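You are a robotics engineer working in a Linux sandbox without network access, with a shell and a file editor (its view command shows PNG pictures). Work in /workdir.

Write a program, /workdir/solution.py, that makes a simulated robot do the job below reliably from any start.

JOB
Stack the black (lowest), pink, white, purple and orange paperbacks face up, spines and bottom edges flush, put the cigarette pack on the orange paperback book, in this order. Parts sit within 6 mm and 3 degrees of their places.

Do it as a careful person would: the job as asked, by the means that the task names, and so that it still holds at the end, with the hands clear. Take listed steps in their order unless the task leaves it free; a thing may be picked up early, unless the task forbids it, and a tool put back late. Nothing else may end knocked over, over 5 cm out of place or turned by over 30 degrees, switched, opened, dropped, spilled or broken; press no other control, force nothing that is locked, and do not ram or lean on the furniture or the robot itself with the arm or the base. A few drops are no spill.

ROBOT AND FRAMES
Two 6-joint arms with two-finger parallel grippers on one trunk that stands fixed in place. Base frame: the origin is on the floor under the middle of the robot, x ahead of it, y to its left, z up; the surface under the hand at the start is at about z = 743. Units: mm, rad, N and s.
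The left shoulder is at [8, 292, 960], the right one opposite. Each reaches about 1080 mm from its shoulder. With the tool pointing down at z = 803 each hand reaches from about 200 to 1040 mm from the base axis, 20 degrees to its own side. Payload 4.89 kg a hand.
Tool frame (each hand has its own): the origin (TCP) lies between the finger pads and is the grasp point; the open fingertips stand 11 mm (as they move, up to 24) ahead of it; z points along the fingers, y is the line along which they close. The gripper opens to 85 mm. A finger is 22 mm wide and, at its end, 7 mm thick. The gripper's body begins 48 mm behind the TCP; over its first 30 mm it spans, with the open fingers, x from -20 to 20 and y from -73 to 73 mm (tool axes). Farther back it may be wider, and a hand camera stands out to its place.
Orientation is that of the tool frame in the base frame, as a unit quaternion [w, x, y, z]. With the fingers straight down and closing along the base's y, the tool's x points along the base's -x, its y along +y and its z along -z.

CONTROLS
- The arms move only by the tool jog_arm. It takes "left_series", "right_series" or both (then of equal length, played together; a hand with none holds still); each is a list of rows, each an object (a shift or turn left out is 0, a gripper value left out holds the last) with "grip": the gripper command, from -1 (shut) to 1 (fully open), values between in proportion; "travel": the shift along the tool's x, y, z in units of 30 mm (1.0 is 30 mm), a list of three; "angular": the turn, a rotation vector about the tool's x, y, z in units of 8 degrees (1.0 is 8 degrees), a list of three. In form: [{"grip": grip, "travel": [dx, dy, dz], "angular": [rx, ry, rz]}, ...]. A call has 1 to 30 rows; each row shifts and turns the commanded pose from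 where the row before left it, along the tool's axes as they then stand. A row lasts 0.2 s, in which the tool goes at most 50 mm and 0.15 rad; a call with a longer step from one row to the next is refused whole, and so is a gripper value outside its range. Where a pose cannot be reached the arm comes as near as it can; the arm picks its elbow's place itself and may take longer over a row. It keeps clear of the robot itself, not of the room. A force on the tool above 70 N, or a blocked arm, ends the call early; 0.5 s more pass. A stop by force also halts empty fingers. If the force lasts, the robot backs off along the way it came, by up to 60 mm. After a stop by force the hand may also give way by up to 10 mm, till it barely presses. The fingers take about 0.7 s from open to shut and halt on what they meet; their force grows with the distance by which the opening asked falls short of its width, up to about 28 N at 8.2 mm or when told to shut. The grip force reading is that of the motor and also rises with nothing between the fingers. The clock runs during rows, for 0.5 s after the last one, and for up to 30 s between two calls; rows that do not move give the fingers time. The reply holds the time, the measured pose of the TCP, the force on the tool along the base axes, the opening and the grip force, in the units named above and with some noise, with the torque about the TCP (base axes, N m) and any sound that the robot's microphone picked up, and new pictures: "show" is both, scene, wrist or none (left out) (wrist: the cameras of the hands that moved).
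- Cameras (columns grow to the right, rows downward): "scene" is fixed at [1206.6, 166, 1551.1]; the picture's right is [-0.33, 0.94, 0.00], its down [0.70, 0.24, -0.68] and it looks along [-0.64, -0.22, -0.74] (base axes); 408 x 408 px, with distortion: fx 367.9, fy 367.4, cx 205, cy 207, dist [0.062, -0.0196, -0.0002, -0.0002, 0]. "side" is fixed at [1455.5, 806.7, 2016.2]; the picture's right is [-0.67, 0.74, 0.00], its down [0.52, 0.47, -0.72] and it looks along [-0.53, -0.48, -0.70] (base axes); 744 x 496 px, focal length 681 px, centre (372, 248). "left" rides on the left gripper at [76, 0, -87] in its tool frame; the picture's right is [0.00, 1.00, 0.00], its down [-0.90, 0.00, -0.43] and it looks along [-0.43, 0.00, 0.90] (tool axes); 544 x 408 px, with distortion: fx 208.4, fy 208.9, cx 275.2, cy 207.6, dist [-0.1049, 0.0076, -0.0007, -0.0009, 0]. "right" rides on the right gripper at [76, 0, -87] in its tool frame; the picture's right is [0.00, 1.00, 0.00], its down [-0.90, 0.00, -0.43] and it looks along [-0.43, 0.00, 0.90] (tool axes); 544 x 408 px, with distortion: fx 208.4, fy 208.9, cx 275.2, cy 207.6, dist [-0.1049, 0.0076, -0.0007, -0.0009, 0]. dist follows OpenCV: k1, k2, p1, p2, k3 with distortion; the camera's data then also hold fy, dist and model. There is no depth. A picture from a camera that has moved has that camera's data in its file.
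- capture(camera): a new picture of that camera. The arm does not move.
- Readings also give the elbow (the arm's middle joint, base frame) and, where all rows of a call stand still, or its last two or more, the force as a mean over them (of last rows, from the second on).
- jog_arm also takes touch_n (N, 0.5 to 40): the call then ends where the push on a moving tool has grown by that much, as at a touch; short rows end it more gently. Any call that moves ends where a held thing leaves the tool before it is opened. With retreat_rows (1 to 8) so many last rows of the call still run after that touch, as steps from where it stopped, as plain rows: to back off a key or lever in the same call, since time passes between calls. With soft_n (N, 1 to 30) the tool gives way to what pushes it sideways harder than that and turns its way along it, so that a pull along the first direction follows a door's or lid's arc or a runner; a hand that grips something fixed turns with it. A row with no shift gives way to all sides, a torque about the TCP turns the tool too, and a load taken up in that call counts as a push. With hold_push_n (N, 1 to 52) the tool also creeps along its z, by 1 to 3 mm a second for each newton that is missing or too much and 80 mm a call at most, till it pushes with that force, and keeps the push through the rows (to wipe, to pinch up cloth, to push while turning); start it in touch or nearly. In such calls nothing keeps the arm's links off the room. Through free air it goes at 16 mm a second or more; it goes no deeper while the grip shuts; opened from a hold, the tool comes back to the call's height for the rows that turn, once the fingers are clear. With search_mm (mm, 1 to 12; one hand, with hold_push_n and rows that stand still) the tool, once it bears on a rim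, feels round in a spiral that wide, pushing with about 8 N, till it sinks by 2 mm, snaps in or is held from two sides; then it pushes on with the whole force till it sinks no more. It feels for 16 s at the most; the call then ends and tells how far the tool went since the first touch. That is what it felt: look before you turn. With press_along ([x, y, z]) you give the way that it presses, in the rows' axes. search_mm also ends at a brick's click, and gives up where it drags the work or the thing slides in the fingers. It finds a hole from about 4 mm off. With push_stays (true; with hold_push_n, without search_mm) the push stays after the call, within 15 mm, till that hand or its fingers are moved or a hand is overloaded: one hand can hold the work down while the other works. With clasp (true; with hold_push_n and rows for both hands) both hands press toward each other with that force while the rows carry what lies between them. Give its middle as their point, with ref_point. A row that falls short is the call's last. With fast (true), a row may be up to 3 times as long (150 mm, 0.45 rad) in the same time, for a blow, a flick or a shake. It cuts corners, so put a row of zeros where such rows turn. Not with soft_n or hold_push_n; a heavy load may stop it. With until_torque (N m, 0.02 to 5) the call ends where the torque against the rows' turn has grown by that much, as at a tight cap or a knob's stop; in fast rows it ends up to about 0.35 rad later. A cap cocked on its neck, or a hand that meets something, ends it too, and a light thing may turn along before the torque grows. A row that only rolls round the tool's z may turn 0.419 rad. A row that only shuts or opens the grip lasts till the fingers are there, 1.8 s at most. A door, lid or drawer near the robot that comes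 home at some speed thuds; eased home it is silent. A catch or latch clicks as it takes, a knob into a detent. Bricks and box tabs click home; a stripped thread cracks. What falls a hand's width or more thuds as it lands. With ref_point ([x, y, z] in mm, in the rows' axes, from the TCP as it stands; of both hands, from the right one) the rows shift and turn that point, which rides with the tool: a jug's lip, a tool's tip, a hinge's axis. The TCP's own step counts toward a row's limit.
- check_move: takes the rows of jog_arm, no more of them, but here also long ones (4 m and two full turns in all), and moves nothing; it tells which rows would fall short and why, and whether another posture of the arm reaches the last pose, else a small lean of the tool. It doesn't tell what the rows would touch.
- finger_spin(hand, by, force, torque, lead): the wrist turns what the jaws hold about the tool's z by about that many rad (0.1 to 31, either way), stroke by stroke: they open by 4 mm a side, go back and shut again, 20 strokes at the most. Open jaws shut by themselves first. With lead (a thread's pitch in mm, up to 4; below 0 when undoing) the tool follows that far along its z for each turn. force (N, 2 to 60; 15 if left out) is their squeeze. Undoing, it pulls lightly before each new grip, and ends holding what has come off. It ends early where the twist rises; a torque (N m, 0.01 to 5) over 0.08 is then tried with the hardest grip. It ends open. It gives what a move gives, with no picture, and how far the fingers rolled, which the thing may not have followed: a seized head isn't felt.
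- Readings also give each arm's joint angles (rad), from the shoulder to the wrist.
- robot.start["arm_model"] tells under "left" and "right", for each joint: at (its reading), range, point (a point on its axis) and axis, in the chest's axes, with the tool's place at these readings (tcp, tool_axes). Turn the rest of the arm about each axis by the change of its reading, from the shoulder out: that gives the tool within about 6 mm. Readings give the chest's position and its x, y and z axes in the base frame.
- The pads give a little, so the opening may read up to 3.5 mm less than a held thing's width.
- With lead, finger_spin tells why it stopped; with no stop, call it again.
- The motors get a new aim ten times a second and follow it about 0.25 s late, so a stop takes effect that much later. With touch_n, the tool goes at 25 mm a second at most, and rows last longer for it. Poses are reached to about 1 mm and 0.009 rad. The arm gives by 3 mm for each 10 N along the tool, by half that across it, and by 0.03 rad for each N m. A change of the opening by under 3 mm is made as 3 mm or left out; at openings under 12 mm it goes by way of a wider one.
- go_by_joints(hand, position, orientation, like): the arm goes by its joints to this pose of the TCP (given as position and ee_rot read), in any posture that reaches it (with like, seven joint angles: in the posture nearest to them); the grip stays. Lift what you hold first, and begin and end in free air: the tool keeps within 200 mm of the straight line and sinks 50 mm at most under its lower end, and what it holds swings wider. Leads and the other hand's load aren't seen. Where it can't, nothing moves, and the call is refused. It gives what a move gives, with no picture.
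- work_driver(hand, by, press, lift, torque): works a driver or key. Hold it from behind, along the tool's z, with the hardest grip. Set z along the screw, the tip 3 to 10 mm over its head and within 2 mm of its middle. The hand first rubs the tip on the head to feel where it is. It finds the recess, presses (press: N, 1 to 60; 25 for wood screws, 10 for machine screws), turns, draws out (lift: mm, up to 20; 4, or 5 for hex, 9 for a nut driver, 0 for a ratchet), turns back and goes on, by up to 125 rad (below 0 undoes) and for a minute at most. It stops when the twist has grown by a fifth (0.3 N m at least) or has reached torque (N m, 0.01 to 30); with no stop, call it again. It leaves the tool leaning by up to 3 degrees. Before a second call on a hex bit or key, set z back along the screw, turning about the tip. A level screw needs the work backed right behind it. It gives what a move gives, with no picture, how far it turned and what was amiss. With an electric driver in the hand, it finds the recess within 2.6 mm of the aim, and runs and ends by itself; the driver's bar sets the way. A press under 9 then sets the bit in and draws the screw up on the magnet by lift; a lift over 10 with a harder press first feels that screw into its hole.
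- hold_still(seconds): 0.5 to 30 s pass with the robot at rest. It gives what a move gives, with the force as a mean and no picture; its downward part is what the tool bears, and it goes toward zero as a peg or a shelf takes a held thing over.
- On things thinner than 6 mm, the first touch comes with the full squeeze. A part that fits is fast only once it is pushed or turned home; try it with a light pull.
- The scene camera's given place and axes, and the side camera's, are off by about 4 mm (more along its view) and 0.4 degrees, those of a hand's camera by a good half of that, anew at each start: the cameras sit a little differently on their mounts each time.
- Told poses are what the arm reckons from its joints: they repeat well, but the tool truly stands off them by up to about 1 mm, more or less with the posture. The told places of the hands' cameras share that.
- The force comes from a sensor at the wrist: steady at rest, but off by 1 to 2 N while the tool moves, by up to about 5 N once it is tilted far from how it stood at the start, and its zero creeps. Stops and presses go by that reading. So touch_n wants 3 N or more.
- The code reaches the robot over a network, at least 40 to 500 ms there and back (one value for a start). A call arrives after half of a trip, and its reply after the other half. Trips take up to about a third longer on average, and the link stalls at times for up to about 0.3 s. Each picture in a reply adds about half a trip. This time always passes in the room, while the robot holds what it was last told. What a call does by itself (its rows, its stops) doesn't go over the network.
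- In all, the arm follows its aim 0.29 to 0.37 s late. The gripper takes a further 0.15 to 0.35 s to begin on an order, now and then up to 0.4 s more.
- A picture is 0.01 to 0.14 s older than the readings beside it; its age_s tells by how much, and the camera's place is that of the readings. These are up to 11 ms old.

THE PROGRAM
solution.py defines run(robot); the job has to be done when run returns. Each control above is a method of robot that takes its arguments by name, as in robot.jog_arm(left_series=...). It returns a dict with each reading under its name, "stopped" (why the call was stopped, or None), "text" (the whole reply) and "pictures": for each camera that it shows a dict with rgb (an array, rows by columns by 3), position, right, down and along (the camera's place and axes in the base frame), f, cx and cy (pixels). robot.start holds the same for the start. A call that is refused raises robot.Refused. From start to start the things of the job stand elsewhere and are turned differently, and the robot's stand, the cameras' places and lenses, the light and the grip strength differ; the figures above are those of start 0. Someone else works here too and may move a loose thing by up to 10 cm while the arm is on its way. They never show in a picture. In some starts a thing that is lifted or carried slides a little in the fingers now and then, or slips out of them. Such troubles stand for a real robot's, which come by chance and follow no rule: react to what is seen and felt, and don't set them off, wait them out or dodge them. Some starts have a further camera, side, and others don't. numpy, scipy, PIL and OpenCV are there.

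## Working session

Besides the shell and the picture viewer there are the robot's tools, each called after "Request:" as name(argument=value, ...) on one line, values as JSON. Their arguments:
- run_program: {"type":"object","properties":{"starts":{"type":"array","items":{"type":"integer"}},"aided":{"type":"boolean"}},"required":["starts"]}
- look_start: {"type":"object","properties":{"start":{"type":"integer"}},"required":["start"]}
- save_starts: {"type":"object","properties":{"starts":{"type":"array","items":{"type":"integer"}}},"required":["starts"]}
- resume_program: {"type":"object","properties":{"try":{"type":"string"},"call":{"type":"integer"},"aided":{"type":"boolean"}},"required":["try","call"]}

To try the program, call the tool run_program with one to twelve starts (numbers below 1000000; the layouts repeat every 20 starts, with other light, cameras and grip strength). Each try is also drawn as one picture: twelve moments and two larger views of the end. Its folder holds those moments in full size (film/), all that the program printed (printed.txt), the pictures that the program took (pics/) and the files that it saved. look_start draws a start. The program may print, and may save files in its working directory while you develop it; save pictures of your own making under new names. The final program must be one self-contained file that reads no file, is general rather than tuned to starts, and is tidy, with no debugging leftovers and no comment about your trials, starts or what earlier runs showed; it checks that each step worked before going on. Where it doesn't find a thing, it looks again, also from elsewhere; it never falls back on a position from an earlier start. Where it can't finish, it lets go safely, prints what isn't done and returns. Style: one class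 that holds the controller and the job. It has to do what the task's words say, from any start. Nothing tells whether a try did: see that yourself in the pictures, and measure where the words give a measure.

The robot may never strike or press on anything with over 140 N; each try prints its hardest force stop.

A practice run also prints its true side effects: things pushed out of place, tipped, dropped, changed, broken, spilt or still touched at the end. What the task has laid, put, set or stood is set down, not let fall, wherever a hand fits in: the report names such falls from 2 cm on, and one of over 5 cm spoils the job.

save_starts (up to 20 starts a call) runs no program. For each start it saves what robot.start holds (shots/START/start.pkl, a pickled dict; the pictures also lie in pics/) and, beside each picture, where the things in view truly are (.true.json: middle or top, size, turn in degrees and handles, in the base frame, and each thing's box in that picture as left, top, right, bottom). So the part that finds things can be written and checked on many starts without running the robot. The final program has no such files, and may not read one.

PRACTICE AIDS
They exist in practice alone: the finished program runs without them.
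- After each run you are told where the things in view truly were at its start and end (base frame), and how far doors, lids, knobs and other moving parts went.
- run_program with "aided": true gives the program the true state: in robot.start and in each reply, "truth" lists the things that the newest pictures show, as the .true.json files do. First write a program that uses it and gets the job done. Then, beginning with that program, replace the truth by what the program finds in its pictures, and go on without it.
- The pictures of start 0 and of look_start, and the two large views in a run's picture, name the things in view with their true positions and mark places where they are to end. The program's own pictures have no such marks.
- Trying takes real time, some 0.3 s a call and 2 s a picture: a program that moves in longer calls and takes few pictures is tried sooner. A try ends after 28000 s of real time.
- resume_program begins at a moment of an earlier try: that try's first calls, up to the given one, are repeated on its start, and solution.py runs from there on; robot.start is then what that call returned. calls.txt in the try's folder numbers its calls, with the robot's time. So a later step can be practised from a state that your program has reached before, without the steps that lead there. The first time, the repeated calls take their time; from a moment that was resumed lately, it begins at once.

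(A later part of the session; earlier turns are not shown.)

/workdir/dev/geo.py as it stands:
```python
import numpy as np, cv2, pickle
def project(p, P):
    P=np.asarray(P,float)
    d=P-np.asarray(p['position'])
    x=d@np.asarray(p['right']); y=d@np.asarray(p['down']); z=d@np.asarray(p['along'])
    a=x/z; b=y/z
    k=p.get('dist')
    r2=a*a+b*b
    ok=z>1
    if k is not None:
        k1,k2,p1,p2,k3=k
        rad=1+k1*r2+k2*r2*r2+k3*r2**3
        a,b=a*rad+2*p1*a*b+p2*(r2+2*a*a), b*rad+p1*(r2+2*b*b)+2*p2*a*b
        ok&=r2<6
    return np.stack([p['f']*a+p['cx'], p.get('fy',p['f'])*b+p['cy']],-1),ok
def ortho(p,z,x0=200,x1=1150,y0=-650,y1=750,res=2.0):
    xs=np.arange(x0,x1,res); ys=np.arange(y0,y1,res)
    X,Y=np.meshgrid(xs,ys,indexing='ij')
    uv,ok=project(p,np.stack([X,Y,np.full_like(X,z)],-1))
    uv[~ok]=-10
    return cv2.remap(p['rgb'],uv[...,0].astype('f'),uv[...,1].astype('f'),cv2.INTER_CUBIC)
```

Request:
run_program(starts=[0,21,43,65,88,117], aided=true)

```text
start 0: the program ran to its end; ended at 122 s after 41 calls; force stops 0; side effects: none; picture: runs/009_start0/film.png
truly, at the start (base frame, mm): black paperback book middle [627.0, -433.0, 755.0], turned 99.0 degrees; pale pink paperback book middle [563.0, -343.0, 745.0], turned 149.0 degrees; white paperback book middle [448.0, -193.0, 746.0], turned 167.0 degrees; purple paperback book middle [605.0, 34.0, 748.0], turned 92.0 degrees; orange paperback book middle [629.0, 217.0, 747.0], turned 67.0 degrees; cigarette pack middle [871.0, -117.0, 753.0], turned -128.0 degrees; cover of the pale pink paperback book middle [563.0, -343.0, 751.0], turned to -0.0 degrees (shut 0.0, open 180.0); front half of the pale pink paperback book middle [563.0, -343.0, 749.0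], turned to -0.0 degrees (shut 0.0, open 180.0); cover of the black paperback book middle [628.0, -434.0, 771.0], turned to -0.0 degrees (shut 0.0, open 180.0); front half of the black paperback book middle [627.0, -433.0, 765.0], turned to -0.0 degrees (shut 0.0, open 180.0); cover of the white paperback book middle [448.0, -193.0, 754.0], turned to -0.0 degrees (shut 0.0, open 180.0); front half of the white paperback book middle [448.0, -193.0, 751.0], turned to -0.0 degrees (shut 0.0, open 180.0); cover of the purple paperback book middle [605.0, 34.0, 762.0], turned to -0.0 degrees (shut 0.0, open 180.0); front half of the purple paperback book middle [605.0, 34.0, 757.0], turned to -0.0 degrees (shut 0.0, open 180.0); cover of the orange paperback book middle [629.0, 217.0, 758.0], turned to -0.0 degrees (shut 0.0, open 180.0); front half of the orange paperback book middle [629.0, 217.0, 754.0], turned to -0.0 degrees (shut 0.0, open 180.0)
truly, at the end (base frame, mm): black paperback book middle [761.0, -424.0, 748.0], turned 99.0 degrees; pale pink paperback book middle [563.0, -343.0, 745.0], turned 149.0 degrees; white paperback book middle [448.0, -193.0, 746.0], turned 167.0 degrees; purple paperback book middle [610.0, 34.0, 748.0], turned 92.0 degrees; orange paperback book middle [629.0, 217.0, 747.0], turned 67.0 degrees; cigarette pack middle [871.0, -117.0, 753.0], turned -128.0 degrees; cover of the purple paperback book middle [610.0, 34.0, 762.0], turned to -0.0 degrees (shut 0.0, open 180.0); front half of the purple paperback book middle [610.0, 34.0, 757.0], turned to -0.0 degrees (shut 0.0, open 180.0); cover of the orange paperback book middle [629.0, 217.0, 758.0], turned to -0.0 degrees (shut 0.0, open 180.0); front half of the orange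 paperback book middle [629.0, 217.0, 754.0], turned to -0.0 degrees (shut 0.0, open 180.0); cover of the white paperback book middle [448.0, -193.0, 754.0], turned to -0.0 degrees (shut 0.0, open 180.0); front half of the white paperback book middle [448.0, -193.0, 751.0], turned to -0.0 degrees (shut 0.0, open 180.0); cover of the pale pink paperback book middle [563.0, -343.0, 751.0], turned to -0.0 degrees (shut 0.0, open 180.0); front half of the pale pink paperback book middle [563.0, -343.0, 749.0], turned to -0.0 degrees (shut 0.0, open 180.0); cigarette pack lid middle [904.0, -143.0, 756.0], turned to -0.0 degrees (shut 0.0, open 150.0); cover of the yellow paperback book middle [752.0, 412.0, 775.0], turned to -0.0 degrees (shut 0.0, open 180.0)
truly, parts that move: cover of the pale pink paperback book turns from 0 (shut) to 180 (open) degrees: -0 at the start, -0 to -0 on the way, -0 at the end; front half of the pale pink paperback book turns from 0 (shut) to 180 (open) degrees: -0 at the start, -0 to -0 on the way, -0 at the end; cover of the black paperback book turns from 0 (shut) to 180 (open) degrees: -0 at the start, -0 to -0 on the way, -0 at the end; front half of the black paperback book turns from 0 (shut) to 180 (open) degrees: -0 at the start, -0 to -0 on the way, -0 at the end; cover of the white paperback book turns from 0 (shut) to 180 (open) degrees: -0 at the start, -0 to -0 on the way, -0 at the end; front half of the white paperback book turns from 0 (shut) to 180 (open) degrees: -0 at the start, -0 to -0 on the way, -0 at the end; cover of the purple paperback book turns from 0 (shut) to 180 (open) degrees: -0 at the start, -0.1 to -0 on the way, -0 at the end; front half of the purple paperback book turns from 0 (shut) to 180 (open)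 degrees: -0 at the start, -0 to -0 on the way, -0 at the end
drag [-7.1, -1.8, 13.5] [134.   9.  -7.]
 stopped in row 3 (right hand): the held thing left the tool; the commanded pose is now the measured one
[0. 0. 0.] [-0.1 -0.4  1.3]
 17.0 [600.8  31.9 798.2] dz -0.7 ([605.0, 32.0, 792.0], 92.0, 0) -0.0
 32.0 [696.2  -2.  798.8] dz -6.1 ([699.0, 2.0, 792.0], 150.0, 2) -0.0
 10.0 [695.6  -0.7 799. ] dz 0.5 ([698.0, -3.0, 789.0], 41.0, 4) -0.0
 12.0 [601.   32.3 799.2] dz -0.4 ([607.0, 34.0, 778.0], 91.0, 19) -0.0
 10.0 [600.8  30.4 762.5] dz 12.4 ([607.0, 32.0, 748.0], 90.0, 0) -0.0

start 21: the program ran to its end; ended at 121 s after 41 calls; force stops 0; side effects: none; picture: runs/009_start21/film.png
truly, at the start (base frame, mm): black paperback book middle [578.0, -283.0, 755.0], turned 104.0 degrees; pale pink paperback book middle [506.0, -199.0, 745.0], turned 154.0 degrees; white paperback book middle [411.0, -42.0, 746.0], turned 161.0 degrees; purple paperback book middle [522.0, 209.0, 748.0], turned -84.0 degrees; orange paperback book middle [525.0, 391.0, 747.0], turned -87.0 degrees; cigarette pack middle [764.0, -20.0, 753.0], turned 65.0 degrees; cover of the black paperback book middle [579.0, -283.0, 771.0], turned to -0.0 degrees (shut 0.0, open 180.0); front half of the black paperback book middle [579.0, -283.0, 765.0], turned to -0.0 degrees (shut 0.0, open 180.0); cover of the purple paperback book middle [522.0, 209.0, 762.0], turned to -0.0 degrees (shut 0.0, open 180.0); front half of the purple paperback book middle [522.0, 209.0, 757.0], turned to -0.0 degrees (shut 0.0, open 180.0); cover of the orange paperback book middle [525.0, 391.0, 758.0], turned to -0.0 degrees (shut 0.0, open 180.0); front half of the orange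 paperback book middle [525.0, 391.0, 754.0], turned to -0.0 degrees (shut 0.0, open 180.0); cover of the pale pink paperback book middle [506.0, -199.0, 751.0], turned to -0.0 degrees (shut 0.0, open 180.0); front half of the pale pink paperback book middle [506.0, -199.0, 749.0], turned to -0.0 degrees (shut 0.0, open 180.0); cigarette pack lid middle [726.0, -2.0, 756.0], turned to -0.0 degrees (shut 0.0, open 150.0); cover of the yellow paperback book middle [702.0, 562.0, 775.0], turned to -0.0 degrees (shut 0.0, open 180.0)
truly, at the end (base frame, mm): black paperback book middle [721.0, -276.0, 748.0], turned 104.0 degrees; pale pink paperback book middle [507.0, -199.0, 745.0], turned 154.0 degrees; white paperback book middle [411.0, -42.0, 746.0], turned 161.0 degrees; purple paperback book middle [521.0, 209.0, 748.0], turned -84.0 degrees; orange paperback book middle [525.0, 391.0, 747.0], turned -87.0 degrees; cigarette pack middle [764.0, -20.0, 753.0], turned 65.0 degrees; cover of the purple paperback book middle [521.0, 209.0, 762.0], turned to -0.0 degrees (shut 0.0, open 180.0); front half of the purple paperback book middle [521.0, 209.0, 757.0], turned to -0.0 degrees (shut 0.0, open 180.0); cover of the orange paperback book middle [525.0, 391.0, 758.0], turned to -0.0 degrees (shut 0.0, open 180.0); front half of the orange paperback book middle [525.0, 391.0, 754.0], turned to -0.0 degrees (shut 0.0, open 180.0); cover of the white paperback book middle [411.0, -42.0, 754.0], turned to -0.0 degrees (shut 0.0, open 180.0); front half of the white paperback book middle [411.0, -42.0, 751.0], turned to -0.0 degrees (shut 0.0, open 180.0); cigarette pack lid middle [726.0, -2.0, 756.0], turned to -0.0 degrees (shut 0.0, open 150.0); cover of the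 yellow paperback book middle [702.0, 562.0, 775.0], turned to -0.0 degrees (shut 0.0, open 180.0); front half of the yellow paperback book middle [702.0, 562.0, 772.0], turned to -0.0 degrees (shut 0.0, open 180.0); yellow paperback book middle [702.0, 562.0, 765.0], turned 86.0 degrees
truly, parts that move: cover of the black paperback book turns from 0 (shut) to 180 (open) degrees: -0 at the start, -0 to -0 on the way, -0 at the end; front half of the black paperback book turns from 0 (shut) to 180 (open) degrees: -0 at the start, -0 to -0 on the way, -0 at the end; cover of the purple paperback book turns from 0 (shut) to 180 (open) degrees: -0 at the start, -0 to -0 on the way, -0 at the end; front half of the purple paperback book turns from 0 (shut) to 180 (open) degrees: -0 at the start, -0 to -0 on the way, -0 at the end; cover of the orange paperback book turns from 0 (shut) to 180 (open) degrees: -0 at the start, -0 to -0 on the way, -0 at the end; front half of the orange paperback book turns from 0 (shut) to 180 (open) degrees: -0 at the start, -0 to -0 on the way, -0 at the end; cover of the pale pink paperback book turns from 0 (shut) to 180 (open) degrees: -0 at the start, -0 to -0 on the way, -0 at the end; front half of the pale pink paperback book turns from 0 (shut) to 180 (open) degrees: -0 at the start, -0 to -0 on the way, -0 at the end
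drag [-8.3, -1.5, 17.5] [143.   7.  -7.]
[ 1.5 -0.1 -1.2] [-0.1 -0.1  0.1]
 25.0 [522.5 208.8 799.9] dz 0.0 ([522.0, 209.0, 792.0], -84.0, 1) -0.0
 22.0 [700.2  -0.9 800.5] dz -5.3 ([700.0, -2.0, 792.0], -30.0, 2) -0.0
 25.0 [700.5   1.6 800.6] dz 3.4 ([700.0, 2.0, 793.0], -139.0, 2) -0.0
 22.0 [522.3 208.3 800.5] dz -0.5 ([521.0, 209.0, 793.0], -84.0, 0) -0.0
 20.0 [522.  208.6 756. ] dz -0.9 ([521.0, 209.0, 748.0], -84.0, 0) -0.0

start 43: the program ran to its end; ended at 127 s after 41 calls; force stops 0; side effects: none; picture: runs/009_start43/film.png
truly, at the start (base frame, mm): black paperback book middle [618.0, -244.0, 755.0], turned 91.0 degrees; pale pink paperback book middle [568.0, -145.0, 745.0], turned 141.0 degrees; white paperback book middle [429.0, -7.0, 746.0], turned 150.0 degrees; purple paperback book middle [565.0, 211.0, 748.0], turned 91.0 degrees; orange paperback book middle [581.0, 397.0, 747.0], turned 126.0 degrees; cigarette pack middle [853.0, 59.0, 753.0], turned 143.0 degrees; cover of the black paperback book middle [619.0, -245.0, 771.0], turned to -0.0 degrees (shut 0.0, open 180.0); front half of the black paperback book middle [618.0, -244.0, 765.0], turned to -0.0 degrees (shut 0.0, open 180.0); cover of the purple paperback book middle [565.0, 211.0, 762.0], turned to -0.0 degrees (shut 0.0, open 180.0); front half of the purple paperback book middle [565.0, 211.0, 757.0], turned to -0.0 degrees (shut 0.0, open 180.0); cover of the pale pink paperback book middle [568.0, -145.0, 751.0], turned to -0.0 degrees (shut 0.0, open 180.0); front half of the pale pink paperback book middle [568.0, -145.0, 749.0], turned to -0.0 degrees (shut 0.0, open 180.0); cover of the orange paperback book middle [581.0, 397.0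, 758.0], turned to -0.0 degrees (shut 0.0, open 180.0); front half of the orange paperback book middle [581.0, 397.0, 754.0], turned to -0.0 degrees (shut 0.0, open 180.0); cover of the white paperback book middle [429.0, -7.0, 754.0], turned to -0.0 degrees (shut 0.0, open 180.0); front half of the white paperback book middle [429.0, -7.0, 751.0], turned to -0.0 degrees (shut 0.0, open 180.0)
truly, at the end (base frame, mm): black paperback book middle [763.0, -237.0, 748.0], turned 90.0 degrees; pale pink paperback book middle [569.0, -145.0, 745.0], turned 141.0 degrees; white paperback book middle [429.0, -7.0, 746.0], turned 150.0 degrees; purple paperback book middle [565.0, 219.0, 748.0], turned 91.0 degrees; orange paperback book middle [581.0, 397.0, 747.0], turned 126.0 degrees; cigarette pack middle [853.0, 59.0, 753.0], turned 143.0 degrees; cover of the purple paperback book middle [565.0, 219.0, 762.0], turned to -0.0 degrees (shut 0.0, open 180.0); front half of the purple paperback book middle [565.0, 219.0, 757.0], turned to -0.0 degrees (shut 0.0, open 180.0); cover of the orange paperback book middle [581.0, 397.0, 758.0], turned to -0.0 degrees (shut 0.0, open 180.0); front half of the orange paperback book middle [581.0, 397.0, 754.0], turned to -0.0 degrees (shut 0.0, open 180.0); cover of the white paperback book middle [429.0, -7.0, 754.0], turned to -0.0 degrees (shut 0.0, open 180.0); front half of the white paperback book middle [429.0, -7.0, 751.0], turned to -0.0 degrees (shut 0.0, open 180.0); cover of the pale pink paperback book middle [569.0, -145.0, 751.0], turned to -0.0 degrees (shut 0.0, open 180.0); front half of the pale pink paperback book middle [569.0, -145.0, 749.0], turned to -0.0 degrees (shut 0.0, open 180.0); cigarette pack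 lid middle [828.0, 26.0, 756.0], turned to -0.0 degrees (shut 0.0, open 150.0); cover of the yellow paperback book middle [752.0, 612.0, 775.0], turned to -0.0 degrees (shut 0.0, open 180.0)
truly, parts that move: cover of the black paperback book turns from 0 (shut) to 180 (open) degrees: -0 at the start, -0 to -0 on the way, -0 at the end; front half of the black paperback book turns from 0 (shut) to 180 (open) degrees: -0 at the start, -0 to -0 on the way, -0 at the end; cover of the purple paperback book turns from 0 (shut) to 180 (open) degrees: -0 at the start, -0 to -0 on the way, -0 at the end; front half of the purple paperback book turns from 0 (shut) to 180 (open) degrees: -0 at the start, -0 to -0 on the way, -0 at the end; cover of the pale pink paperback book turns from 0 (shut) to 180 (open) degrees: -0 at the start, -0 to -0 on the way, -0 at the end; front half of the pale pink paperback book turns from 0 (shut) to 180 (open) degrees: -0 at the start, -0 to -0 on the way, -0 at the end; cover of the orange paperback book turns from 0 (shut) to 180 (open) degrees: -0 at the start, -0 to -0 on the way, -0 at the end; front half of the orange paperback book turns from 0 (shut) to 180 (open) degrees: -0 at the start, -0 to -0 on the way, -0 at the end
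drag [-5.7, -1.1, 12.3] [145.   7.  -7.]
 stopped in row 3 (right hand): the held thing left the tool; the commanded pose is now the measured one
[0. 0. 0.] [-0.3 -0.1  0. ]
 0.0 [561.5 222.2 801.9] dz 3.7 ([565.0, 219.0, 748.0], 91.0, 0) -0.0
 1.0 [692.    9.6 802.8] dz 3.8 ([565.0, 219.0, 748.0], 91.0, 0) -0.0
 0.0 [691.9   8.1 803. ] dz 3.5 ([565.0, 219.0, 748.0], 91.0, 0) -0.0
 -0.0 [560.9 221.8 802. ] dz 5.4 ([565.0, 219.0, 748.0], 91.0, 0) -0.0
 -0.0 [561.1 221.5 756.8] dz 4.9 ([565.0, 219.0, 748.0], 91.0, 0) -0.0

start 65: the program ran to its end; ended at 114 s after 41 calls; force stops 0; side effects: none; picture: runs/009_start65/film.png
truly, at the start (base frame, mm): black paperback book middle [691.0, -293.0, 755.0], turned 93.0 degrees; pale pink paperback book middle [638.0, -196.0, 745.0], turned 143.0 degrees; white paperback book middle [477.0, -45.0, 746.0], turned 152.0 degrees; purple paperback book middle [620.0, 208.0, 748.0], turned 75.0 degrees; orange paperback book middle [659.0, 392.0, 747.0], turned 83.0 degrees; cigarette pack middle [833.0, 13.0, 753.0], turned 49.0 degrees; cover of the black paperback book middle [692.0, -294.0, 771.0], turned to -0.0 degrees (shut 0.0, open 180.0); front half of the black paperback book middle [692.0, -294.0, 765.0], turned to -0.0 degrees (shut 0.0, open 180.0); cover of the pale pink paperback book middle [638.0, -196.0, 751.0], turned to -0.0 degrees (shut 0.0, open 180.0); front half of the pale pink paperback book middle [638.0, -196.0, 749.0], turned to -0.0 degrees (shut 0.0, open 180.0); cover of the purple paperback book middle [620.0, 208.0, 762.0], turned to -0.0 degrees (shut 0.0, open 180.0); front half of the purple paperback book middle [620.0, 208.0, 757.0], turned to -0.0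 degrees (shut 0.0, open 180.0); cover of the orange paperback book middle [659.0, 392.0, 758.0], turned to -0.0 degrees (shut 0.0, open 180.0); front half of the orange paperback book middle [659.0, 392.0, 754.0], turned to -0.0 degrees (shut 0.0, open 180.0); cover of the white paperback book middle [477.0, -45.0, 754.0], turned to -0.0 degrees (shut 0.0, open 180.0); front half of the white paperback book middle [477.0, -45.0, 751.0], turned to -0.0 degrees (shut 0.0, open 180.0)
truly, at the end (base frame, mm): black paperback book middle [799.0, -287.0, 753.0], turned 92.0 degrees; pale pink paperback book middle [638.0, -197.0, 745.0], turned 143.0 degrees; white paperback book middle [477.0, -45.0, 746.0], turned 152.0 degrees; purple paperback book middle [623.0, 216.0, 748.0], turned 75.0 degrees; orange paperback book middle [659.0, 392.0, 747.0], turned 83.0 degrees; cigarette pack middle [833.0, 13.0, 753.0], turned 49.0 degrees; cover of the purple paperback book middle [623.0, 216.0, 762.0], turned to -0.0 degrees (shut 0.0, open 180.0); front half of the purple paperback book middle [623.0, 216.0, 757.0], turned to -0.0 degrees (shut 0.0, open 180.0); cover of the orange paperback book middle [659.0, 392.0, 758.0], turned to -0.0 degrees (shut 0.0, open 180.0); front half of the orange paperback book middle [659.0, 392.0, 754.0], turned to -0.0 degrees (shut 0.0, open 180.0); cover of the white paperback book middle [477.0, -45.0, 754.0], turned to -0.0 degrees (shut 0.0, open 180.0); front half of the white paperback book middle [477.0, -45.0, 751.0], turned to -0.0 degrees (shut 0.0, open 180.0); cigarette pack lid middle [801.0, 40.0, 756.0], turned to -0.0 degrees (shut 0.0, open 150.0); cover of the yellow paperback book middle [802.0, 562.0, 775.0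], turned to -0.0 degrees (shut 0.0, open 180.0); front half of the yellow paperback book middle [802.0, 562.0, 772.0], turned to -0.0 degrees (shut 0.0, open 180.0); yellow paperback book middle [802.0, 562.0, 765.0], turned 86.0 degrees
truly, parts that move: cover of the black paperback book turns from 0 (shut) to 180 (open) degrees: -0 at the start, -0 to -0 on the way, -0 at the end; front half of the black paperback book turns from 0 (shut) to 180 (open) degrees: -0 at the start, -0 to -0 on the way, -0 at the end; cover of the pale pink paperback book turns from 0 (shut) to 180 (open) degrees: -0 at the start, -0 to -0 on the way, -0 at the end; front half of the pale pink paperback book turns from 0 (shut) to 180 (open) degrees: -0 at the start, -0 to -0 on the way, -0 at the end; cover of the purple paperback book turns from 0 (shut) to 180 (open) degrees: -0 at the start, -0 to -0 on the way, -0 at the end; front half of the purple paperback book turns from 0 (shut) to 180 (open) degrees: -0 at the start, -0 to -0 on the way, -0 at the end; cover of the orange paperback book turns from 0 (shut) to 180 (open) degrees: -0 at the start, -0 to -0 on the way, -0 at the end; front half of the orange paperback book turns from 0 (shut) to 180 (open) degrees: -0 at the start, -0 to -0 on the way, -0 at the end
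drag [-6.4, -0.6, 15.5] [108.   6.  -2.]
 stopped in row 3 (right hand): the held thing left the tool; the commanded pose is now the measured one
[0. 0. 0.] [ 0.1 -0.1 -0. ]
 0.0 [616.6 218.4 802.1] dz 0.6 ([623.0, 216.0, 748.0], 75.0, 0) -0.0
 0.0 [692.7  10.1 802. ] dz 0.9 ([623.0, 216.0, 748.0], 75.0, 0) -0.0
 -0.0 [692.6   8.6 802.2] dz 1.2 ([623.0, 216.0, 748.0], 75.0, 0) -0.0
 -0.0 [615.8 218.2 802. ] dz 0.6 ([623.0, 216.0, 748.0], 75.0, 0) -0.0
 0.0 [616.  218.2 756.6] dz 0.3 ([623.0, 216.0, 748.0], 75.0, 0) -0.0

start 88: the program ran to its end; ended at 115 s after 41 calls; force stops 0; side effects: none; picture: runs/009_start88/film.png
truly, at the start (base frame, mm): black paperback book middle [667.0, -286.0, 755.0], turned 117.0 degrees; pale pink paperback book middle [578.0, -219.0, 745.0], turned 167.0 degrees; white paperback book middle [410.0, -109.0, 746.0], turned 157.0 degrees; purple paperback book middle [556.0, 121.0, 748.0], turned 87.0 degrees; orange paperback book middle [568.0, 343.0, 747.0], turned 179.0 degrees; cigarette pack middle [856.0, 43.0, 753.0], turned -144.0 degrees; cover of the purple paperback book middle [556.0, 121.0, 762.0], turned to -0.0 degrees (shut 0.0, open 180.0); front half of the purple paperback book middle [556.0, 121.0, 757.0], turned to -0.0 degrees (shut 0.0, open 180.0); cover of the pale pink paperback book middle [578.0, -219.0, 751.0], turned to -0.0 degrees (shut 0.0, open 180.0); cover of the black paperback book middle [667.0, -286.0, 771.0], turned to -0.0 degrees (shut 0.0, open 180.0); front half of the pale pink paperback book middle [578.0, -219.0, 749.0], turned to -0.0 degrees (shut 0.0, open 180.0); front half of the black paperback book middle [667.0, -286.0, 765.0], turned to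 -0.0 degrees (shut 0.0, open 180.0); cover of the orange paperback book middle [568.0, 343.0, 758.0], turned to -0.0 degrees (shut 0.0, open 180.0); front half of the orange paperback book middle [568.0, 343.0, 754.0], turned to -0.0 degrees (shut 0.0, open 180.0); cover of the white paperback book middle [410.0, -109.0, 754.0], turned to -0.0 degrees (shut 0.0, open 180.0); front half of the white paperback book middle [410.0, -109.0, 751.0], turned to -0.0 degrees (shut 0.0, open 180.0)
truly, at the end (base frame, mm): black paperback book middle [797.0, -279.0, 748.0], turned 117.0 degrees; pale pink paperback book middle [579.0, -220.0, 745.0], turned 167.0 degrees; white paperback book middle [410.0, -109.0, 746.0], turned 157.0 degrees; purple paperback book middle [556.0, 128.0, 748.0], turned 87.0 degrees; orange paperback book middle [568.0, 343.0, 747.0], turned 179.0 degrees; cigarette pack middle [856.0, 43.0, 753.0], turned -144.0 degrees; cover of the purple paperback book middle [556.0, 128.0, 762.0], turned to -0.0 degrees (shut 0.0, open 180.0); front half of the purple paperback book middle [556.0, 128.0, 757.0], turned to -0.0 degrees (shut 0.0, open 180.0); cover of the orange paperback book middle [568.0, 343.0, 758.0], turned to -0.0 degrees (shut 0.0, open 180.0); front half of the orange paperback book middle [568.0, 343.0, 754.0], turned to -0.0 degrees (shut 0.0, open 180.0); cover of the white paperback book middle [410.0, -109.0, 754.0], turned to -0.0 degrees (shut 0.0, open 180.0); front half of the white paperback book middle [410.0, -109.0, 751.0], turned to -0.0 degrees (shut 0.0, open 180.0); cover of the pale pink paperback book middle [579.0, -220.0, 751.0], turned to -0.0 degrees (shut 0.0, open 180.0); front half of the pale pink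 paperback book middle [579.0, -220.0, 749.0], turned to -0.0 degrees (shut 0.0, open 180.0); cigarette pack lid middle [881.0, 9.0, 756.0], turned to -0.0 degrees (shut 0.0, open 150.0); cover of the yellow paperback book middle [752.0, 512.0, 775.0], turned to -0.0 degrees (shut 0.0, open 180.0)
truly, parts that move: cover of the purple paperback book turns from 0 (shut) to 180 (open) degrees: -0 at the start, -0 to -0 on the way, -0 at the end; front half of the purple paperback book turns from 0 (shut) to 180 (open) degrees: -0 at the start, -0 to -0 on the way, -0 at the end; cover of the pale pink paperback book turns from 0 (shut) to 180 (open) degrees: -0 at the start, -0 to -0 on the way, -0 at the end; cover of the black paperback book turns from 0 (shut) to 180 (open) degrees: -0 at the start, -0 to -0 on the way, -0 at the end; front half of the pale pink paperback book turns from 0 (shut) to 180 (open) degrees: -0 at the start, -0 to -0 on the way, -0 at the end; front half of the black paperback book turns from 0 (shut) to 180 (open) degrees: -0 at the start, -0 to -0 on the way, -0 at the end; cover of the orange paperback book turns from 0 (shut) to 180 (open) degrees: -0 at the start, -0 to -0 on the way, -0 at the end; front half of the orange paperback book turns from 0 (shut) to 180 (open) degrees: -0 at the start, -0 to -0 on the way, -0 at the end
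drag [-9.6, -1.0, 18.3] [130.   7.  -7.]
 stopped in row 3 (right hand): the held thing left the tool; the commanded pose is now the measured one
[0. 0. 0.] [ 0.1 -0.2  0.1]
 0.0 [547.8 137.9 802.9] dz 4.7 ([556.0, 128.0, 748.0], 87.0, 0) -0.0
 1.0 [688.3  14.8 802.9] dz 3.7 ([556.0, 128.0, 748.0], 87.0, 0) -0.0
 0.0 [688.5  12.6 803.2] dz 4.1 ([556.0, 128.0, 748.0], 87.0, 0) -0.0
 0.0 [547.2 136.9 803.5] dz 5.1 ([556.0, 128.0, 748.0], 87.0, 0) -0.0
 0.0 [547.5 137.4 757.5] dz 4.2 ([556.0, 128.0, 748.0], 87.0, 0) -0.0

start 117: the program ran to its end; ended at 111 s after 41 calls; force stops 0; side effects: none; picture: runs/009_start117/film.png
truly, at the start (base frame, mm): black paperback book middle [593.0, -314.0, 755.0], turned 96.0 degrees; pale pink paperback book middle [534.0, -221.0, 745.0], turned 146.0 degrees; white paperback book middle [414.0, -98.0, 746.0], turned 159.0 degrees; purple paperback book middle [562.0, 129.0, 748.0], turned 95.0 degrees; orange paperback book middle [634.0, 311.0, 747.0], turned -92.0 degrees; cigarette pack middle [786.0, 81.0, 753.0], turned 36.0 degrees; cover of the black paperback book middle [594.0, -315.0, 771.0], turned to -0.0 degrees (shut 0.0, open 180.0); front half of the black paperback book middle [594.0, -315.0, 765.0], turned to -0.0 degrees (shut 0.0, open 180.0); cover of the pale pink paperback book middle [534.0, -221.0, 751.0], turned to -0.0 degrees (shut 0.0, open 180.0); front half of the pale pink paperback book middle [534.0, -221.0, 749.0], turned to -0.0 degrees (shut 0.0, open 180.0); cover of the purple paperback book middle [562.0, 129.0, 762.0], turned to -0.0 degrees (shut 0.0, open 180.0); front half of the purple paperback book middle [562.0, 129.0, 757.0], turned to -0.0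 degrees (shut 0.0, open 180.0); cover of the white paperback book middle [414.0, -98.0, 754.0], turned to -0.0 degrees (shut 0.0, open 180.0); front half of the white paperback book middle [414.0, -98.0, 751.0], turned to -0.0 degrees (shut 0.0, open 180.0); cover of the orange paperback book middle [634.0, 311.0, 758.0], turned to -0.0 degrees (shut 0.0, open 180.0); cigarette pack lid middle [761.0, 114.0, 756.0], turned to -0.0 degrees (shut 0.0, open 150.0)
truly, at the end (base frame, mm): black paperback book middle [734.0, -308.0, 748.0], turned 95.0 degrees; pale pink paperback book middle [535.0, -221.0, 745.0], turned 146.0 degrees; white paperback book middle [414.0, -98.0, 746.0], turned 159.0 degrees; purple paperback book middle [593.0, 79.0, 748.0], turned 95.0 degrees; orange paperback book middle [634.0, 311.0, 747.0], turned -92.0 degrees; cigarette pack middle [786.0, 81.0, 753.0], turned 36.0 degrees; cover of the purple paperback book middle [593.0, 79.0, 762.0], turned to -0.0 degrees (shut 0.0, open 180.0); front half of the purple paperback book middle [593.0, 79.0, 757.0], turned to -0.0 degrees (shut 0.0, open 180.0); cover of the orange paperback book middle [634.0, 311.0, 758.0], turned to -0.0 degrees (shut 0.0, open 180.0); front half of the orange paperback book middle [634.0, 311.0, 754.0], turned to -0.0 degrees (shut 0.0, open 180.0); cigarette pack lid middle [761.0, 114.0, 756.0], turned to -0.0 degrees (shut 0.0, open 150.0); cover of the white paperback book middle [414.0, -98.0, 754.0], turned to -0.0 degrees (shut 0.0, open 180.0); front half of the white paperback book middle [414.0, -98.0, 751.0], turned to -0.0 degrees (shut 0.0, open 180.0); cover of the pale pink paperback book middle [535.0, -221.0, 751.0], turned to -0.0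 degrees (shut 0.0, open 180.0); front half of the pale pink paperback book middle [535.0, -221.0, 749.0], turned to -0.0 degrees (shut 0.0, open 180.0); cover of the yellow paperback book middle [752.0, 512.0, 775.0], turned to -0.0 degrees (shut 0.0, open 180.0)
truly, parts that move: cover of the black paperback book turns from 0 (shut) to 180 (open) degrees: -0 at the start, -0 to -0 on the way, -0 at the end; front half of the black paperback book turns from 0 (shut) to 180 (open) degrees: -0 at the start, -0 to -0 on the way, -0 at the end; cover of the pale pink paperback book turns from 0 (shut) to 180 (open) degrees: -0 at the start, -0 to -0 on the way, -0 at the end; front half of the pale pink paperback book turns from 0 (shut) to 180 (open) degrees: -0 at the start, -0 to -0 on the way, -0 at the end; cover of the purple paperback book turns from 0 (shut) to 180 (open) degrees: -0 at the start, -0 to -0 on the way, -0 at the end; front half of the purple paperback book turns from 0 (shut) to 180 (open) degrees: -0 at the start, -0 to -0 on the way, -0 at the end; cover of the white paperback book turns from 0 (shut) to 180 (open) degrees: -0 at the start, -0 to -0 on the way, -0 at the end; front half of the white paperback book turns from 0 (shut) to 180 (open) degrees: -0 at the start, -0 to -0 on the way, -0 at the end
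drag [-4.9, -1.5, 10.7] [141.   6.  -7.]
[ 1.3 -0.3  1.2] [-0.1 -0.   0.1]
 0.0 [562.5 129.  801.8] dz -1.9 ([592.0, 80.0, 748.0], 95.0, 0) -0.0
 1.0 [700.5   0.6 802. ] dz -2.0 ([592.0, 80.0, 748.0], 95.0, 0) -0.0
 -0.0 [700.1   0.2 802.1] dz -2.4 ([592.0, 80.0, 748.0], 95.0, 0) -0.0
 0.0 [562.2 128.9 802. ] dz -2.3 ([592.0, 80.0, 748.0], 95.0, 0) -0.0
 0.0 [562.1 129.  764.5] dz -16.8 ([592.0, 80.0, 748.0], 95.0, 0) -0.0
```

```bash
cd /workdir; cat > dev/mktpl.py <<'E'
import sys,glob,pickle,numpy as np,cv2
sys.path.insert(0,'/workdir/dev')
from geo import project
SZ={'black paperback book':(140,232,20.6,5),'pale pink paperback book':(140,219,8.7,2),'white paperback book':(142,218,11.7,3),'purple paperback book':(120,186,19.7,5),'orange paperback book':(111,178,15.6,4),'cigarette pack':(46,90,21,10.5)}
RES=0.5; M=12
out={}
for n,(W,L,T,zc) in SZ.items():
    ims=[]
    for f in sorted(glob.glob('runs/009_*/data.pkl')):
        for d in pickle.load(open(f,'rb')):
            if d['tag']!=n: continue
            t=[x for x in d['truth'] if x['name']==n]
            if not t or t[0]['tilt']>0: continue
            t=t[0]; a=np.radians(t['yaw']); ex=np.array([np.cos(a),np.sin(a),0]); ey=np.array([-np.sin(a),np.cos(a),0])
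            c=np.array([*t['centre'][:2],743+T])+(ey*6 if 'pack' in n else 0)
            us=(np.arange(int((W+2*M)/RES))+.5)*RES-W/2-M; vs=L/2+M-(np.arange(int((L+2*M)/RES))+.5)*RES
            P=c+us[None,:,None]*ex+vs[:,None,None]*ey
            uv,ok=project(d['pic'],P); uv=uv.astype('f')
            im=cv2.remap(d['pic']['rgb'],uv[...,0],uv[...,1],cv2.INTER_CUBIC)
            m=(uv[...,1]>1)&((uv[...,1]<232)|((abs(uv[...,0]-275)<55)&(uv[...,1]<325)))&(uv[...,0]>1)&(uv[...,0]<542)
            ims.append((im,m))
    out[n]=ims; print(n,len(ims))
pickle.dump(out,open('dev/rect.pkl','wb'))
rows=[]
for n,ims in out.items():
    r=[cv2.resize((im*m[...,None]).astype('u1'),(120,180),interpolation=cv2.INTER_AREA) for im,m in ims[:12]]
    r+=[r[0]*0]*(12-len(r)); rows.append(np.hstack(r))
cv2.imwrite('dev/m.png',np.vstack(rows)[:,:,::-1])
E
python3 dev/mktpl.py
```

```text
black paperback book 10
pale pink paperback book 12
white paperback book 12
purple paperback book 12
orange paperback book 12
cigarette pack 12
```

View /workdir/dev/m.png

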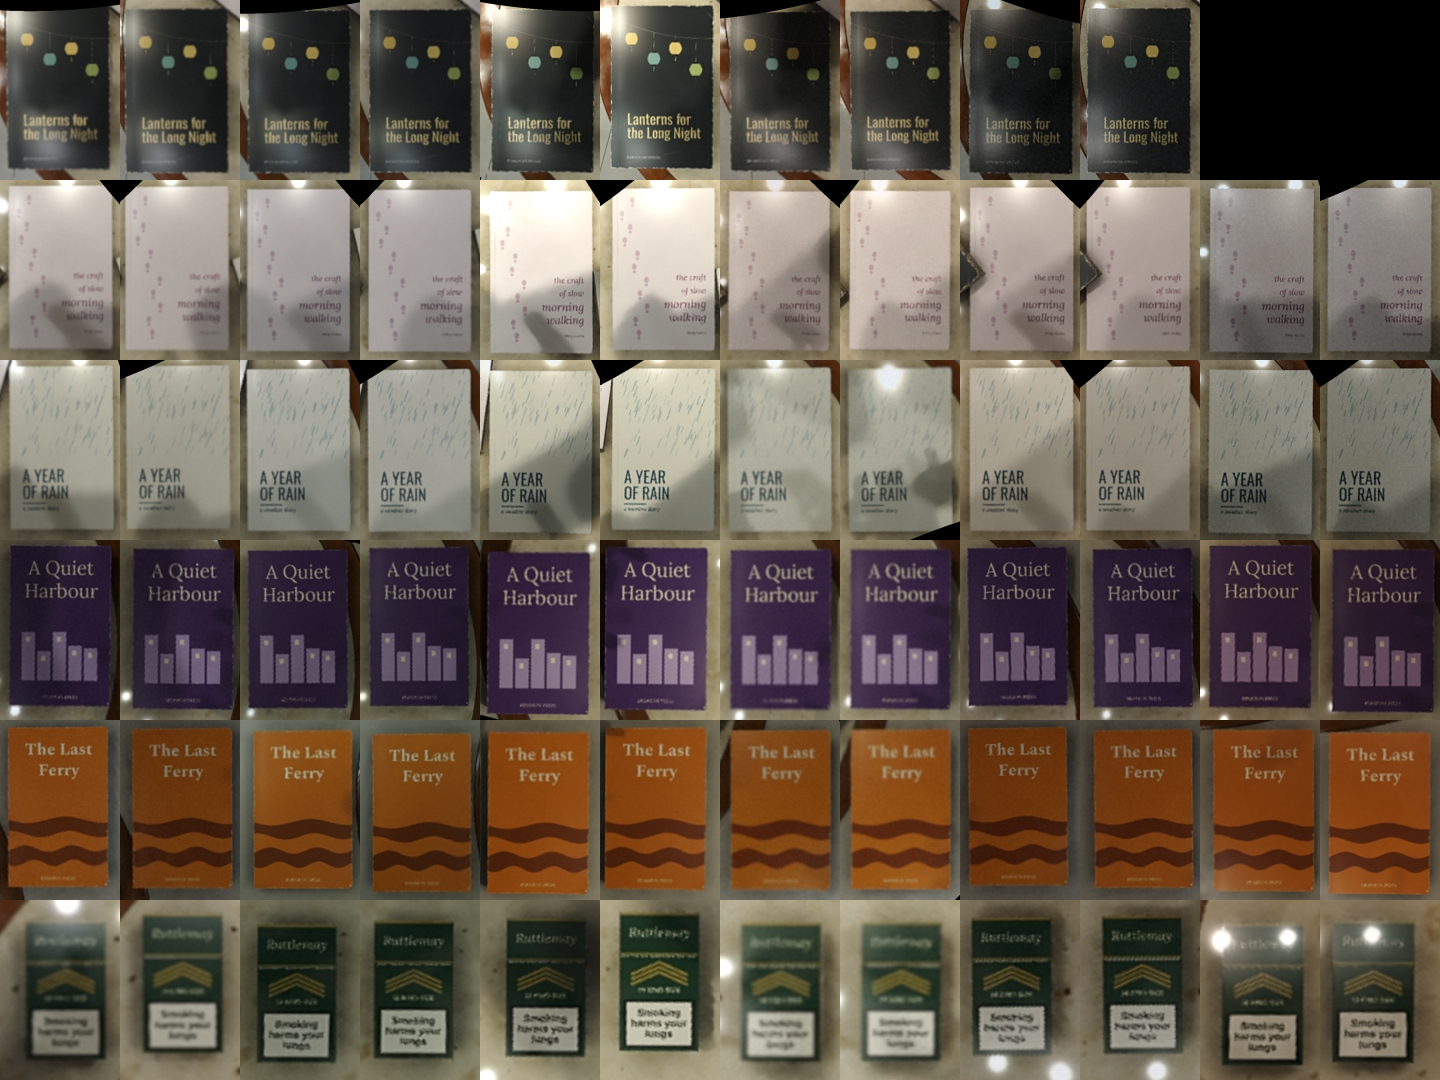

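```bash
cd /workdir; cat > dev/mktpl2.py <<'E'
import pickle,numpy as np,cv2
SZ={'black paperback book':(140,232),'pale pink paperback book':(140,219),'white paperback book':(142,218),'purple paperback book':(120,186),'orange paperback book':(111,178),'cigarette pack':(46,90)}
RES=.5;M=12
R=pickle.load(open('dev/rect.pkl','rb')); out={}
def feat(im,s):
    g=np.log(im.astype('f').mean(2)+12)
    return cv2.GaussianBlur(g,(0,0),s)-cv2.GaussianBlur(g,(0,0),s*2+6)
for n,ims in R.items():
    h,w=ims[0][1].shape; inner=np.zeros((h,w),'u1'); k=int((M+(5 if 'book' in n else 1))/RES); inner[k:-k,k:-k]=1
    ref=feat(ims[3][0],2); refs=[feat(ims[3][0],s) for s in (8,4,1.5)]
    for it in range(2):
        Hs=[]
        for im,m in ims:
            r=cv2.matchTemplate(feat(im,2),refs[2][k+10:-k-10,k+10:-k-10],cv2.TM_CCOEFF_NORMED); _,_,_,l=cv2.minMaxLoc(r)
            H=np.eye(3,dtype='f'); H[0,2]=l[0]-k-10; H[1,2]=l[1]-k-10
            A=H[:2].copy()
            for s,rf in zip((4,1.5),refs[1:]):
                msk=cv2.warpAffine(inner,A,(w,h))&cv2.erode(m.astype('u1'),np.ones((25,25)))
                cc,A=cv2.findTransformECC(rf,feat(im,s),A,cv2.MOTION_AFFINE,(3,60,1e-5),msk,1)
            H[:2]=A; Hs.append((H,cc))
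        good=[i for i,(H,cc) in enumerate(Hs) if cc>0.6]
        Hm=np.mean([Hs[i][0] for i in good],0); stack=[]
        for i in good:
            H=Hs[i][0]@np.linalg.inv(Hm)
            wi=cv2.warpAffine(ims[i][0].astype('f'),H[:2],(w,h),flags=cv2.WARP_INVERSE_MAP|cv2.INTER_CUBIC,borderMode=cv2.BORDER_REPLICATE)
            stack.append(wi)
        stack=np.array(stack); lg=np.log(stack.clip(1)+5); med=np.median(lg,0)
        for _ in range(2):
            nn=[]
            for x in lg:
                d=x-med; wgt=inner.astype('f')[...,None]+1e-3
                nn.append(x-cv2.GaussianBlur(d*wgt,(0,0),14)/cv2.GaussianBlur(wgt,(0,0),14)[...,None])
            med=np.median(nn,0)
        mas=(np.exp(med)-5).clip(0,255); refs=[feat(mas,s) for s in (8,4,1.5)]
    out[n]=mas
    # edges
    W,L=SZ[n]; res=[]
    for ax,half in ((1,W/2),(0,L/2)):
        g=np.log(mas+10); d=np.linalg.norm(np.gradient(g,axis=ax),axis=2)
        for part in (0,1):
            N=d.shape[1-ax]; sl=slice(k+10,N//2) if part==0 else slice(N//2,N-k-10)
            pr=(d[sl] if ax==1 else d[:,sl]).mean(1-ax); e=[]
            for c0 in (M/RES-.5,len(pr)-M/RES-.5):
                i0=int(c0)-7; i=i0+np.argmax(pr[i0:i0+16]); a,b,c=pr[i-1:i+2]; e.append(round(float((i+0.5*(a-c)/(a-2*b+c)-c0)*RES),2))
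            res.append(e)
    print(n,len(good),np.round([c for _,c in Hs],2).min(),'left/right (top, bottom part)',res[:2],'top/bottom (left, right part)',res[2:])
pickle.dump(out,open('dev/master.pkl','wb'))
ims=[]
for n,m in out.items():
    c=np.zeros((520,m.shape[1],3),'u1'); c[:m.shape[0]]=(m*1.3).clip(0,255); W,L=SZ[n]
    for x in (M/RES,(M+W)/RES-1):
        for y in (M/RES,(M+L)/RES-1): cv2.circle(c,(int(x),int(y)),1,(255,0,0),-1)
    ims.append(c)
cv2.imwrite('dev/m.png',np.hstack(ims)[:,:,::-1])
E
python3 dev/mktpl2.py
```

```text
black paperback book 10 0.91 left/right (top, bottom part) [[1.31, -1.34], [-0.21, -1.18]] top/bottom (left, right part) [[1.72, -1.23], [1.37, -0.68]]
pale pink paperback book 11 0.42 left/right (top, bottom part) [[0.29, 0.62], [0.09, 0.44]] top/bottom (left, right part) [[-0.34, -0.66], [-0.46, -0.25]]
white paperback book 12 0.95 left/right (top, bottom part) [[-0.49, 0.78], [-0.37, 0.48]] top/bottom (left, right part) [[-0.66, 0.07], [-1.14, 0.19]]
purple paperback book 12 0.95 left/right (top, bottom part) [[0.57, 1.1], [0.47, -0.5]] top/bottom (left, right part) [[-1.38, -1.66], [-1.59, -1.58]]
orange paperback book 12 0.96 left/right (top, bottom part) [[1.58, 1.24], [1.62, -0.39]] top/bottom (left, right part) [[0.77, -1.13], [0.31, -0.88]]
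cigarette pack 12 0.91 left/right (top, bottom part) [[-0.2, -0.02], [3.26, -3.67]] top/bottom (left, right part) [[2.01, -2.13], [2.06, -2.25]]
```

View /workdir/dev/m.png

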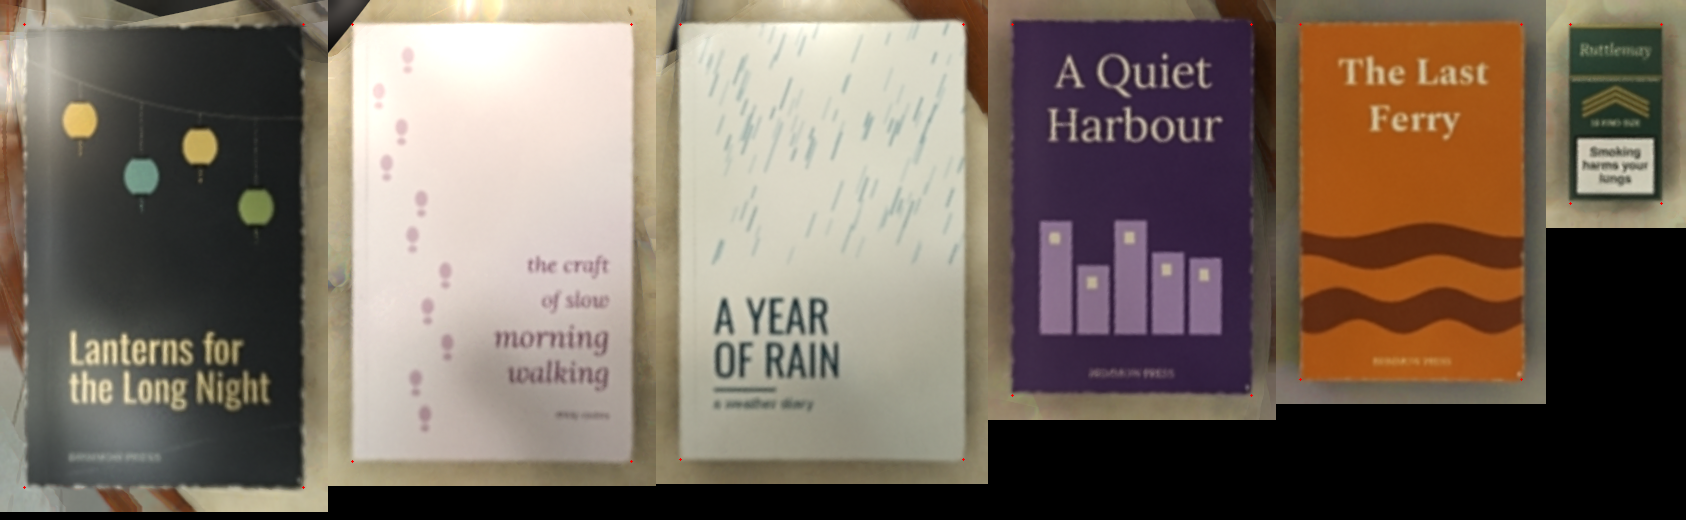

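```bash
cd /workdir; cat > dev/pack_tpl.py <<'E'
"""Turns the averaged covers into the compact ink maps of the program."""
import pickle,numpy as np,cv2,zlib,base64,json,os
from scipy.ndimage import median_filter
M=pickle.load(open('/workdir/dev/master.pkl','rb'))
N={'black':('black paperback book',140,232,140,232),'pink':('pale pink paperback book',140,219,140,219),'white':('white paperback book',142,218,142,218),'purple':('purple paperback book',120,186,120,186),'orange':('orange paperback book',111,178,111,178),'pack':('cigarette pack',46,90,46,86)}
# offsets of the thing's frame in the master: dx, dy (mm), turn (deg), scale x, scale y
ADJ=json.load(open('/workdir/dev/adj.json')) if os.path.exists('/workdir/dev/adj.json') else {}
out={}; ims=[]
for k,(n,W0,L0,W,L) in N.items():
    m=M[n].astype('f'); g=m.mean(2); dx,dy,da,sx,sy=ADJ.get(k,[0,0,0,1,1])
    nx,ny=(W+1)//2,(L+1)//2
    u=((np.arange(nx*4)+.5)/(nx*4)-.5)*W*sx; v=(.5-(np.arange(ny*4)+.5)/(ny*4))*L*sy
    U,V=np.meshgrid(u,v); a=np.radians(da); X=dx+U*np.cos(a)-V*np.sin(a); Y=dy+U*np.sin(a)+V*np.cos(a)
    g=cv2.remap(g,((X+W0/2+12)/.5-.5).astype('f'),((L0/2+12-Y)/.5-.5).astype('f'),cv2.INTER_LINEAR)
    e=7 if k!='pack' else 3
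    g=cv2.copyMakeBorder(g[e:-e,e:-e],e,e,e,e,cv2.BORDER_REPLICATE)
    s=cv2.resize(g,(nx,ny),interpolation=cv2.INTER_AREA)
    if k=='pack': ink=s-np.percentile(s,25)
    else:
        dark=k in('pink','white')
        if k in('orange','purple'):
            bg=np.full_like(s,np.median(s))
            for _ in range(3):
                w=(abs(s-bg)<9).astype('f')+1e-4; bg=cv2.GaussianBlur(s*w,(0,0),5)/cv2.GaussianBlur(w,(0,0),5)
        else:
            bg=median_filter(s,15,mode='nearest')
            for _ in range(4):
                w=(((bg-s) if dark else (s-bg))<4).astype('f')+1e-5; bg=cv2.GaussianBlur(s*w,(0,0),2.5)/cv2.GaussianBlur(w,(0,0),2.5)
        ink=(s-bg)/bg if dark else s-bg
        if dark: ink=np.minimum(ink,0)
        if k=='black': ink=np.maximum(ink,0); ink[:,:6]=0
        if k=='purple': ink=np.maximum(ink,0)
        if k!='orange': ink[:2]=ink[-2:]=0; ink[:,:2]=ink[:,-2:]=0
        if k=='pink': ink[:,:5]=0
    lo,hi=ink.min(),ink.max(); st=(hi-lo)/7.4
    q=np.round(ink/st); q[abs(ink)<st*(0.6 if k!='white' else .5)]=0; q=(q-q.min()).astype('u1')
    out[k]=base64.b64encode(zlib.compress(q.tobytes(),9)).decode(); print(k,q.shape,q.max(),len(out[k]))
    c=np.zeros((118,nx+2),'u1'); c[:ny,:nx]=q*30+15; ims.append(c)
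cv2.imwrite('/workdir/dev/m.png',cv2.resize(np.hstack(ims),None,fx=3,fy=3,interpolation=cv2.INTER_NEAREST))
s='# The print on each top face: grey levels on a 2 mm grid, one byte a cell, deflated.\nPRINTS = {\n'
for k,v in out.items():
    s+=f'    "{k}": (\n'+''.join(f'        "{v[i:i+108]}"\n' for i in range(0,len(v),108))+'    ),\n'
open('/workdir/dev/prints.txt','w').write(s+'}\n')
E
echo '{"black":[-0.3,-0.3,0,0.99,0.992],"pink":[0.35,0.4,0,1,1],"white":[0.1,0.4,0,1.004,1.004],"purple":[0.4,1.5,0,1,1],"orange":[0.8,0.2,0,1,0.995],"pack":[-0.1,0.05,0,1,1]}' > dev/adj.json; python3 dev/pack_tpl.py; wc dev/prints.txt
```

```text
black (116, 70) 7 948
pink (110, 70) 7 708
white (109, 71) 7 964
purple (93, 60) 7 784
orange (89, 56) 7 464
pack (43, 23) 8 264
  56   82 4813 dev/prints.txt
```

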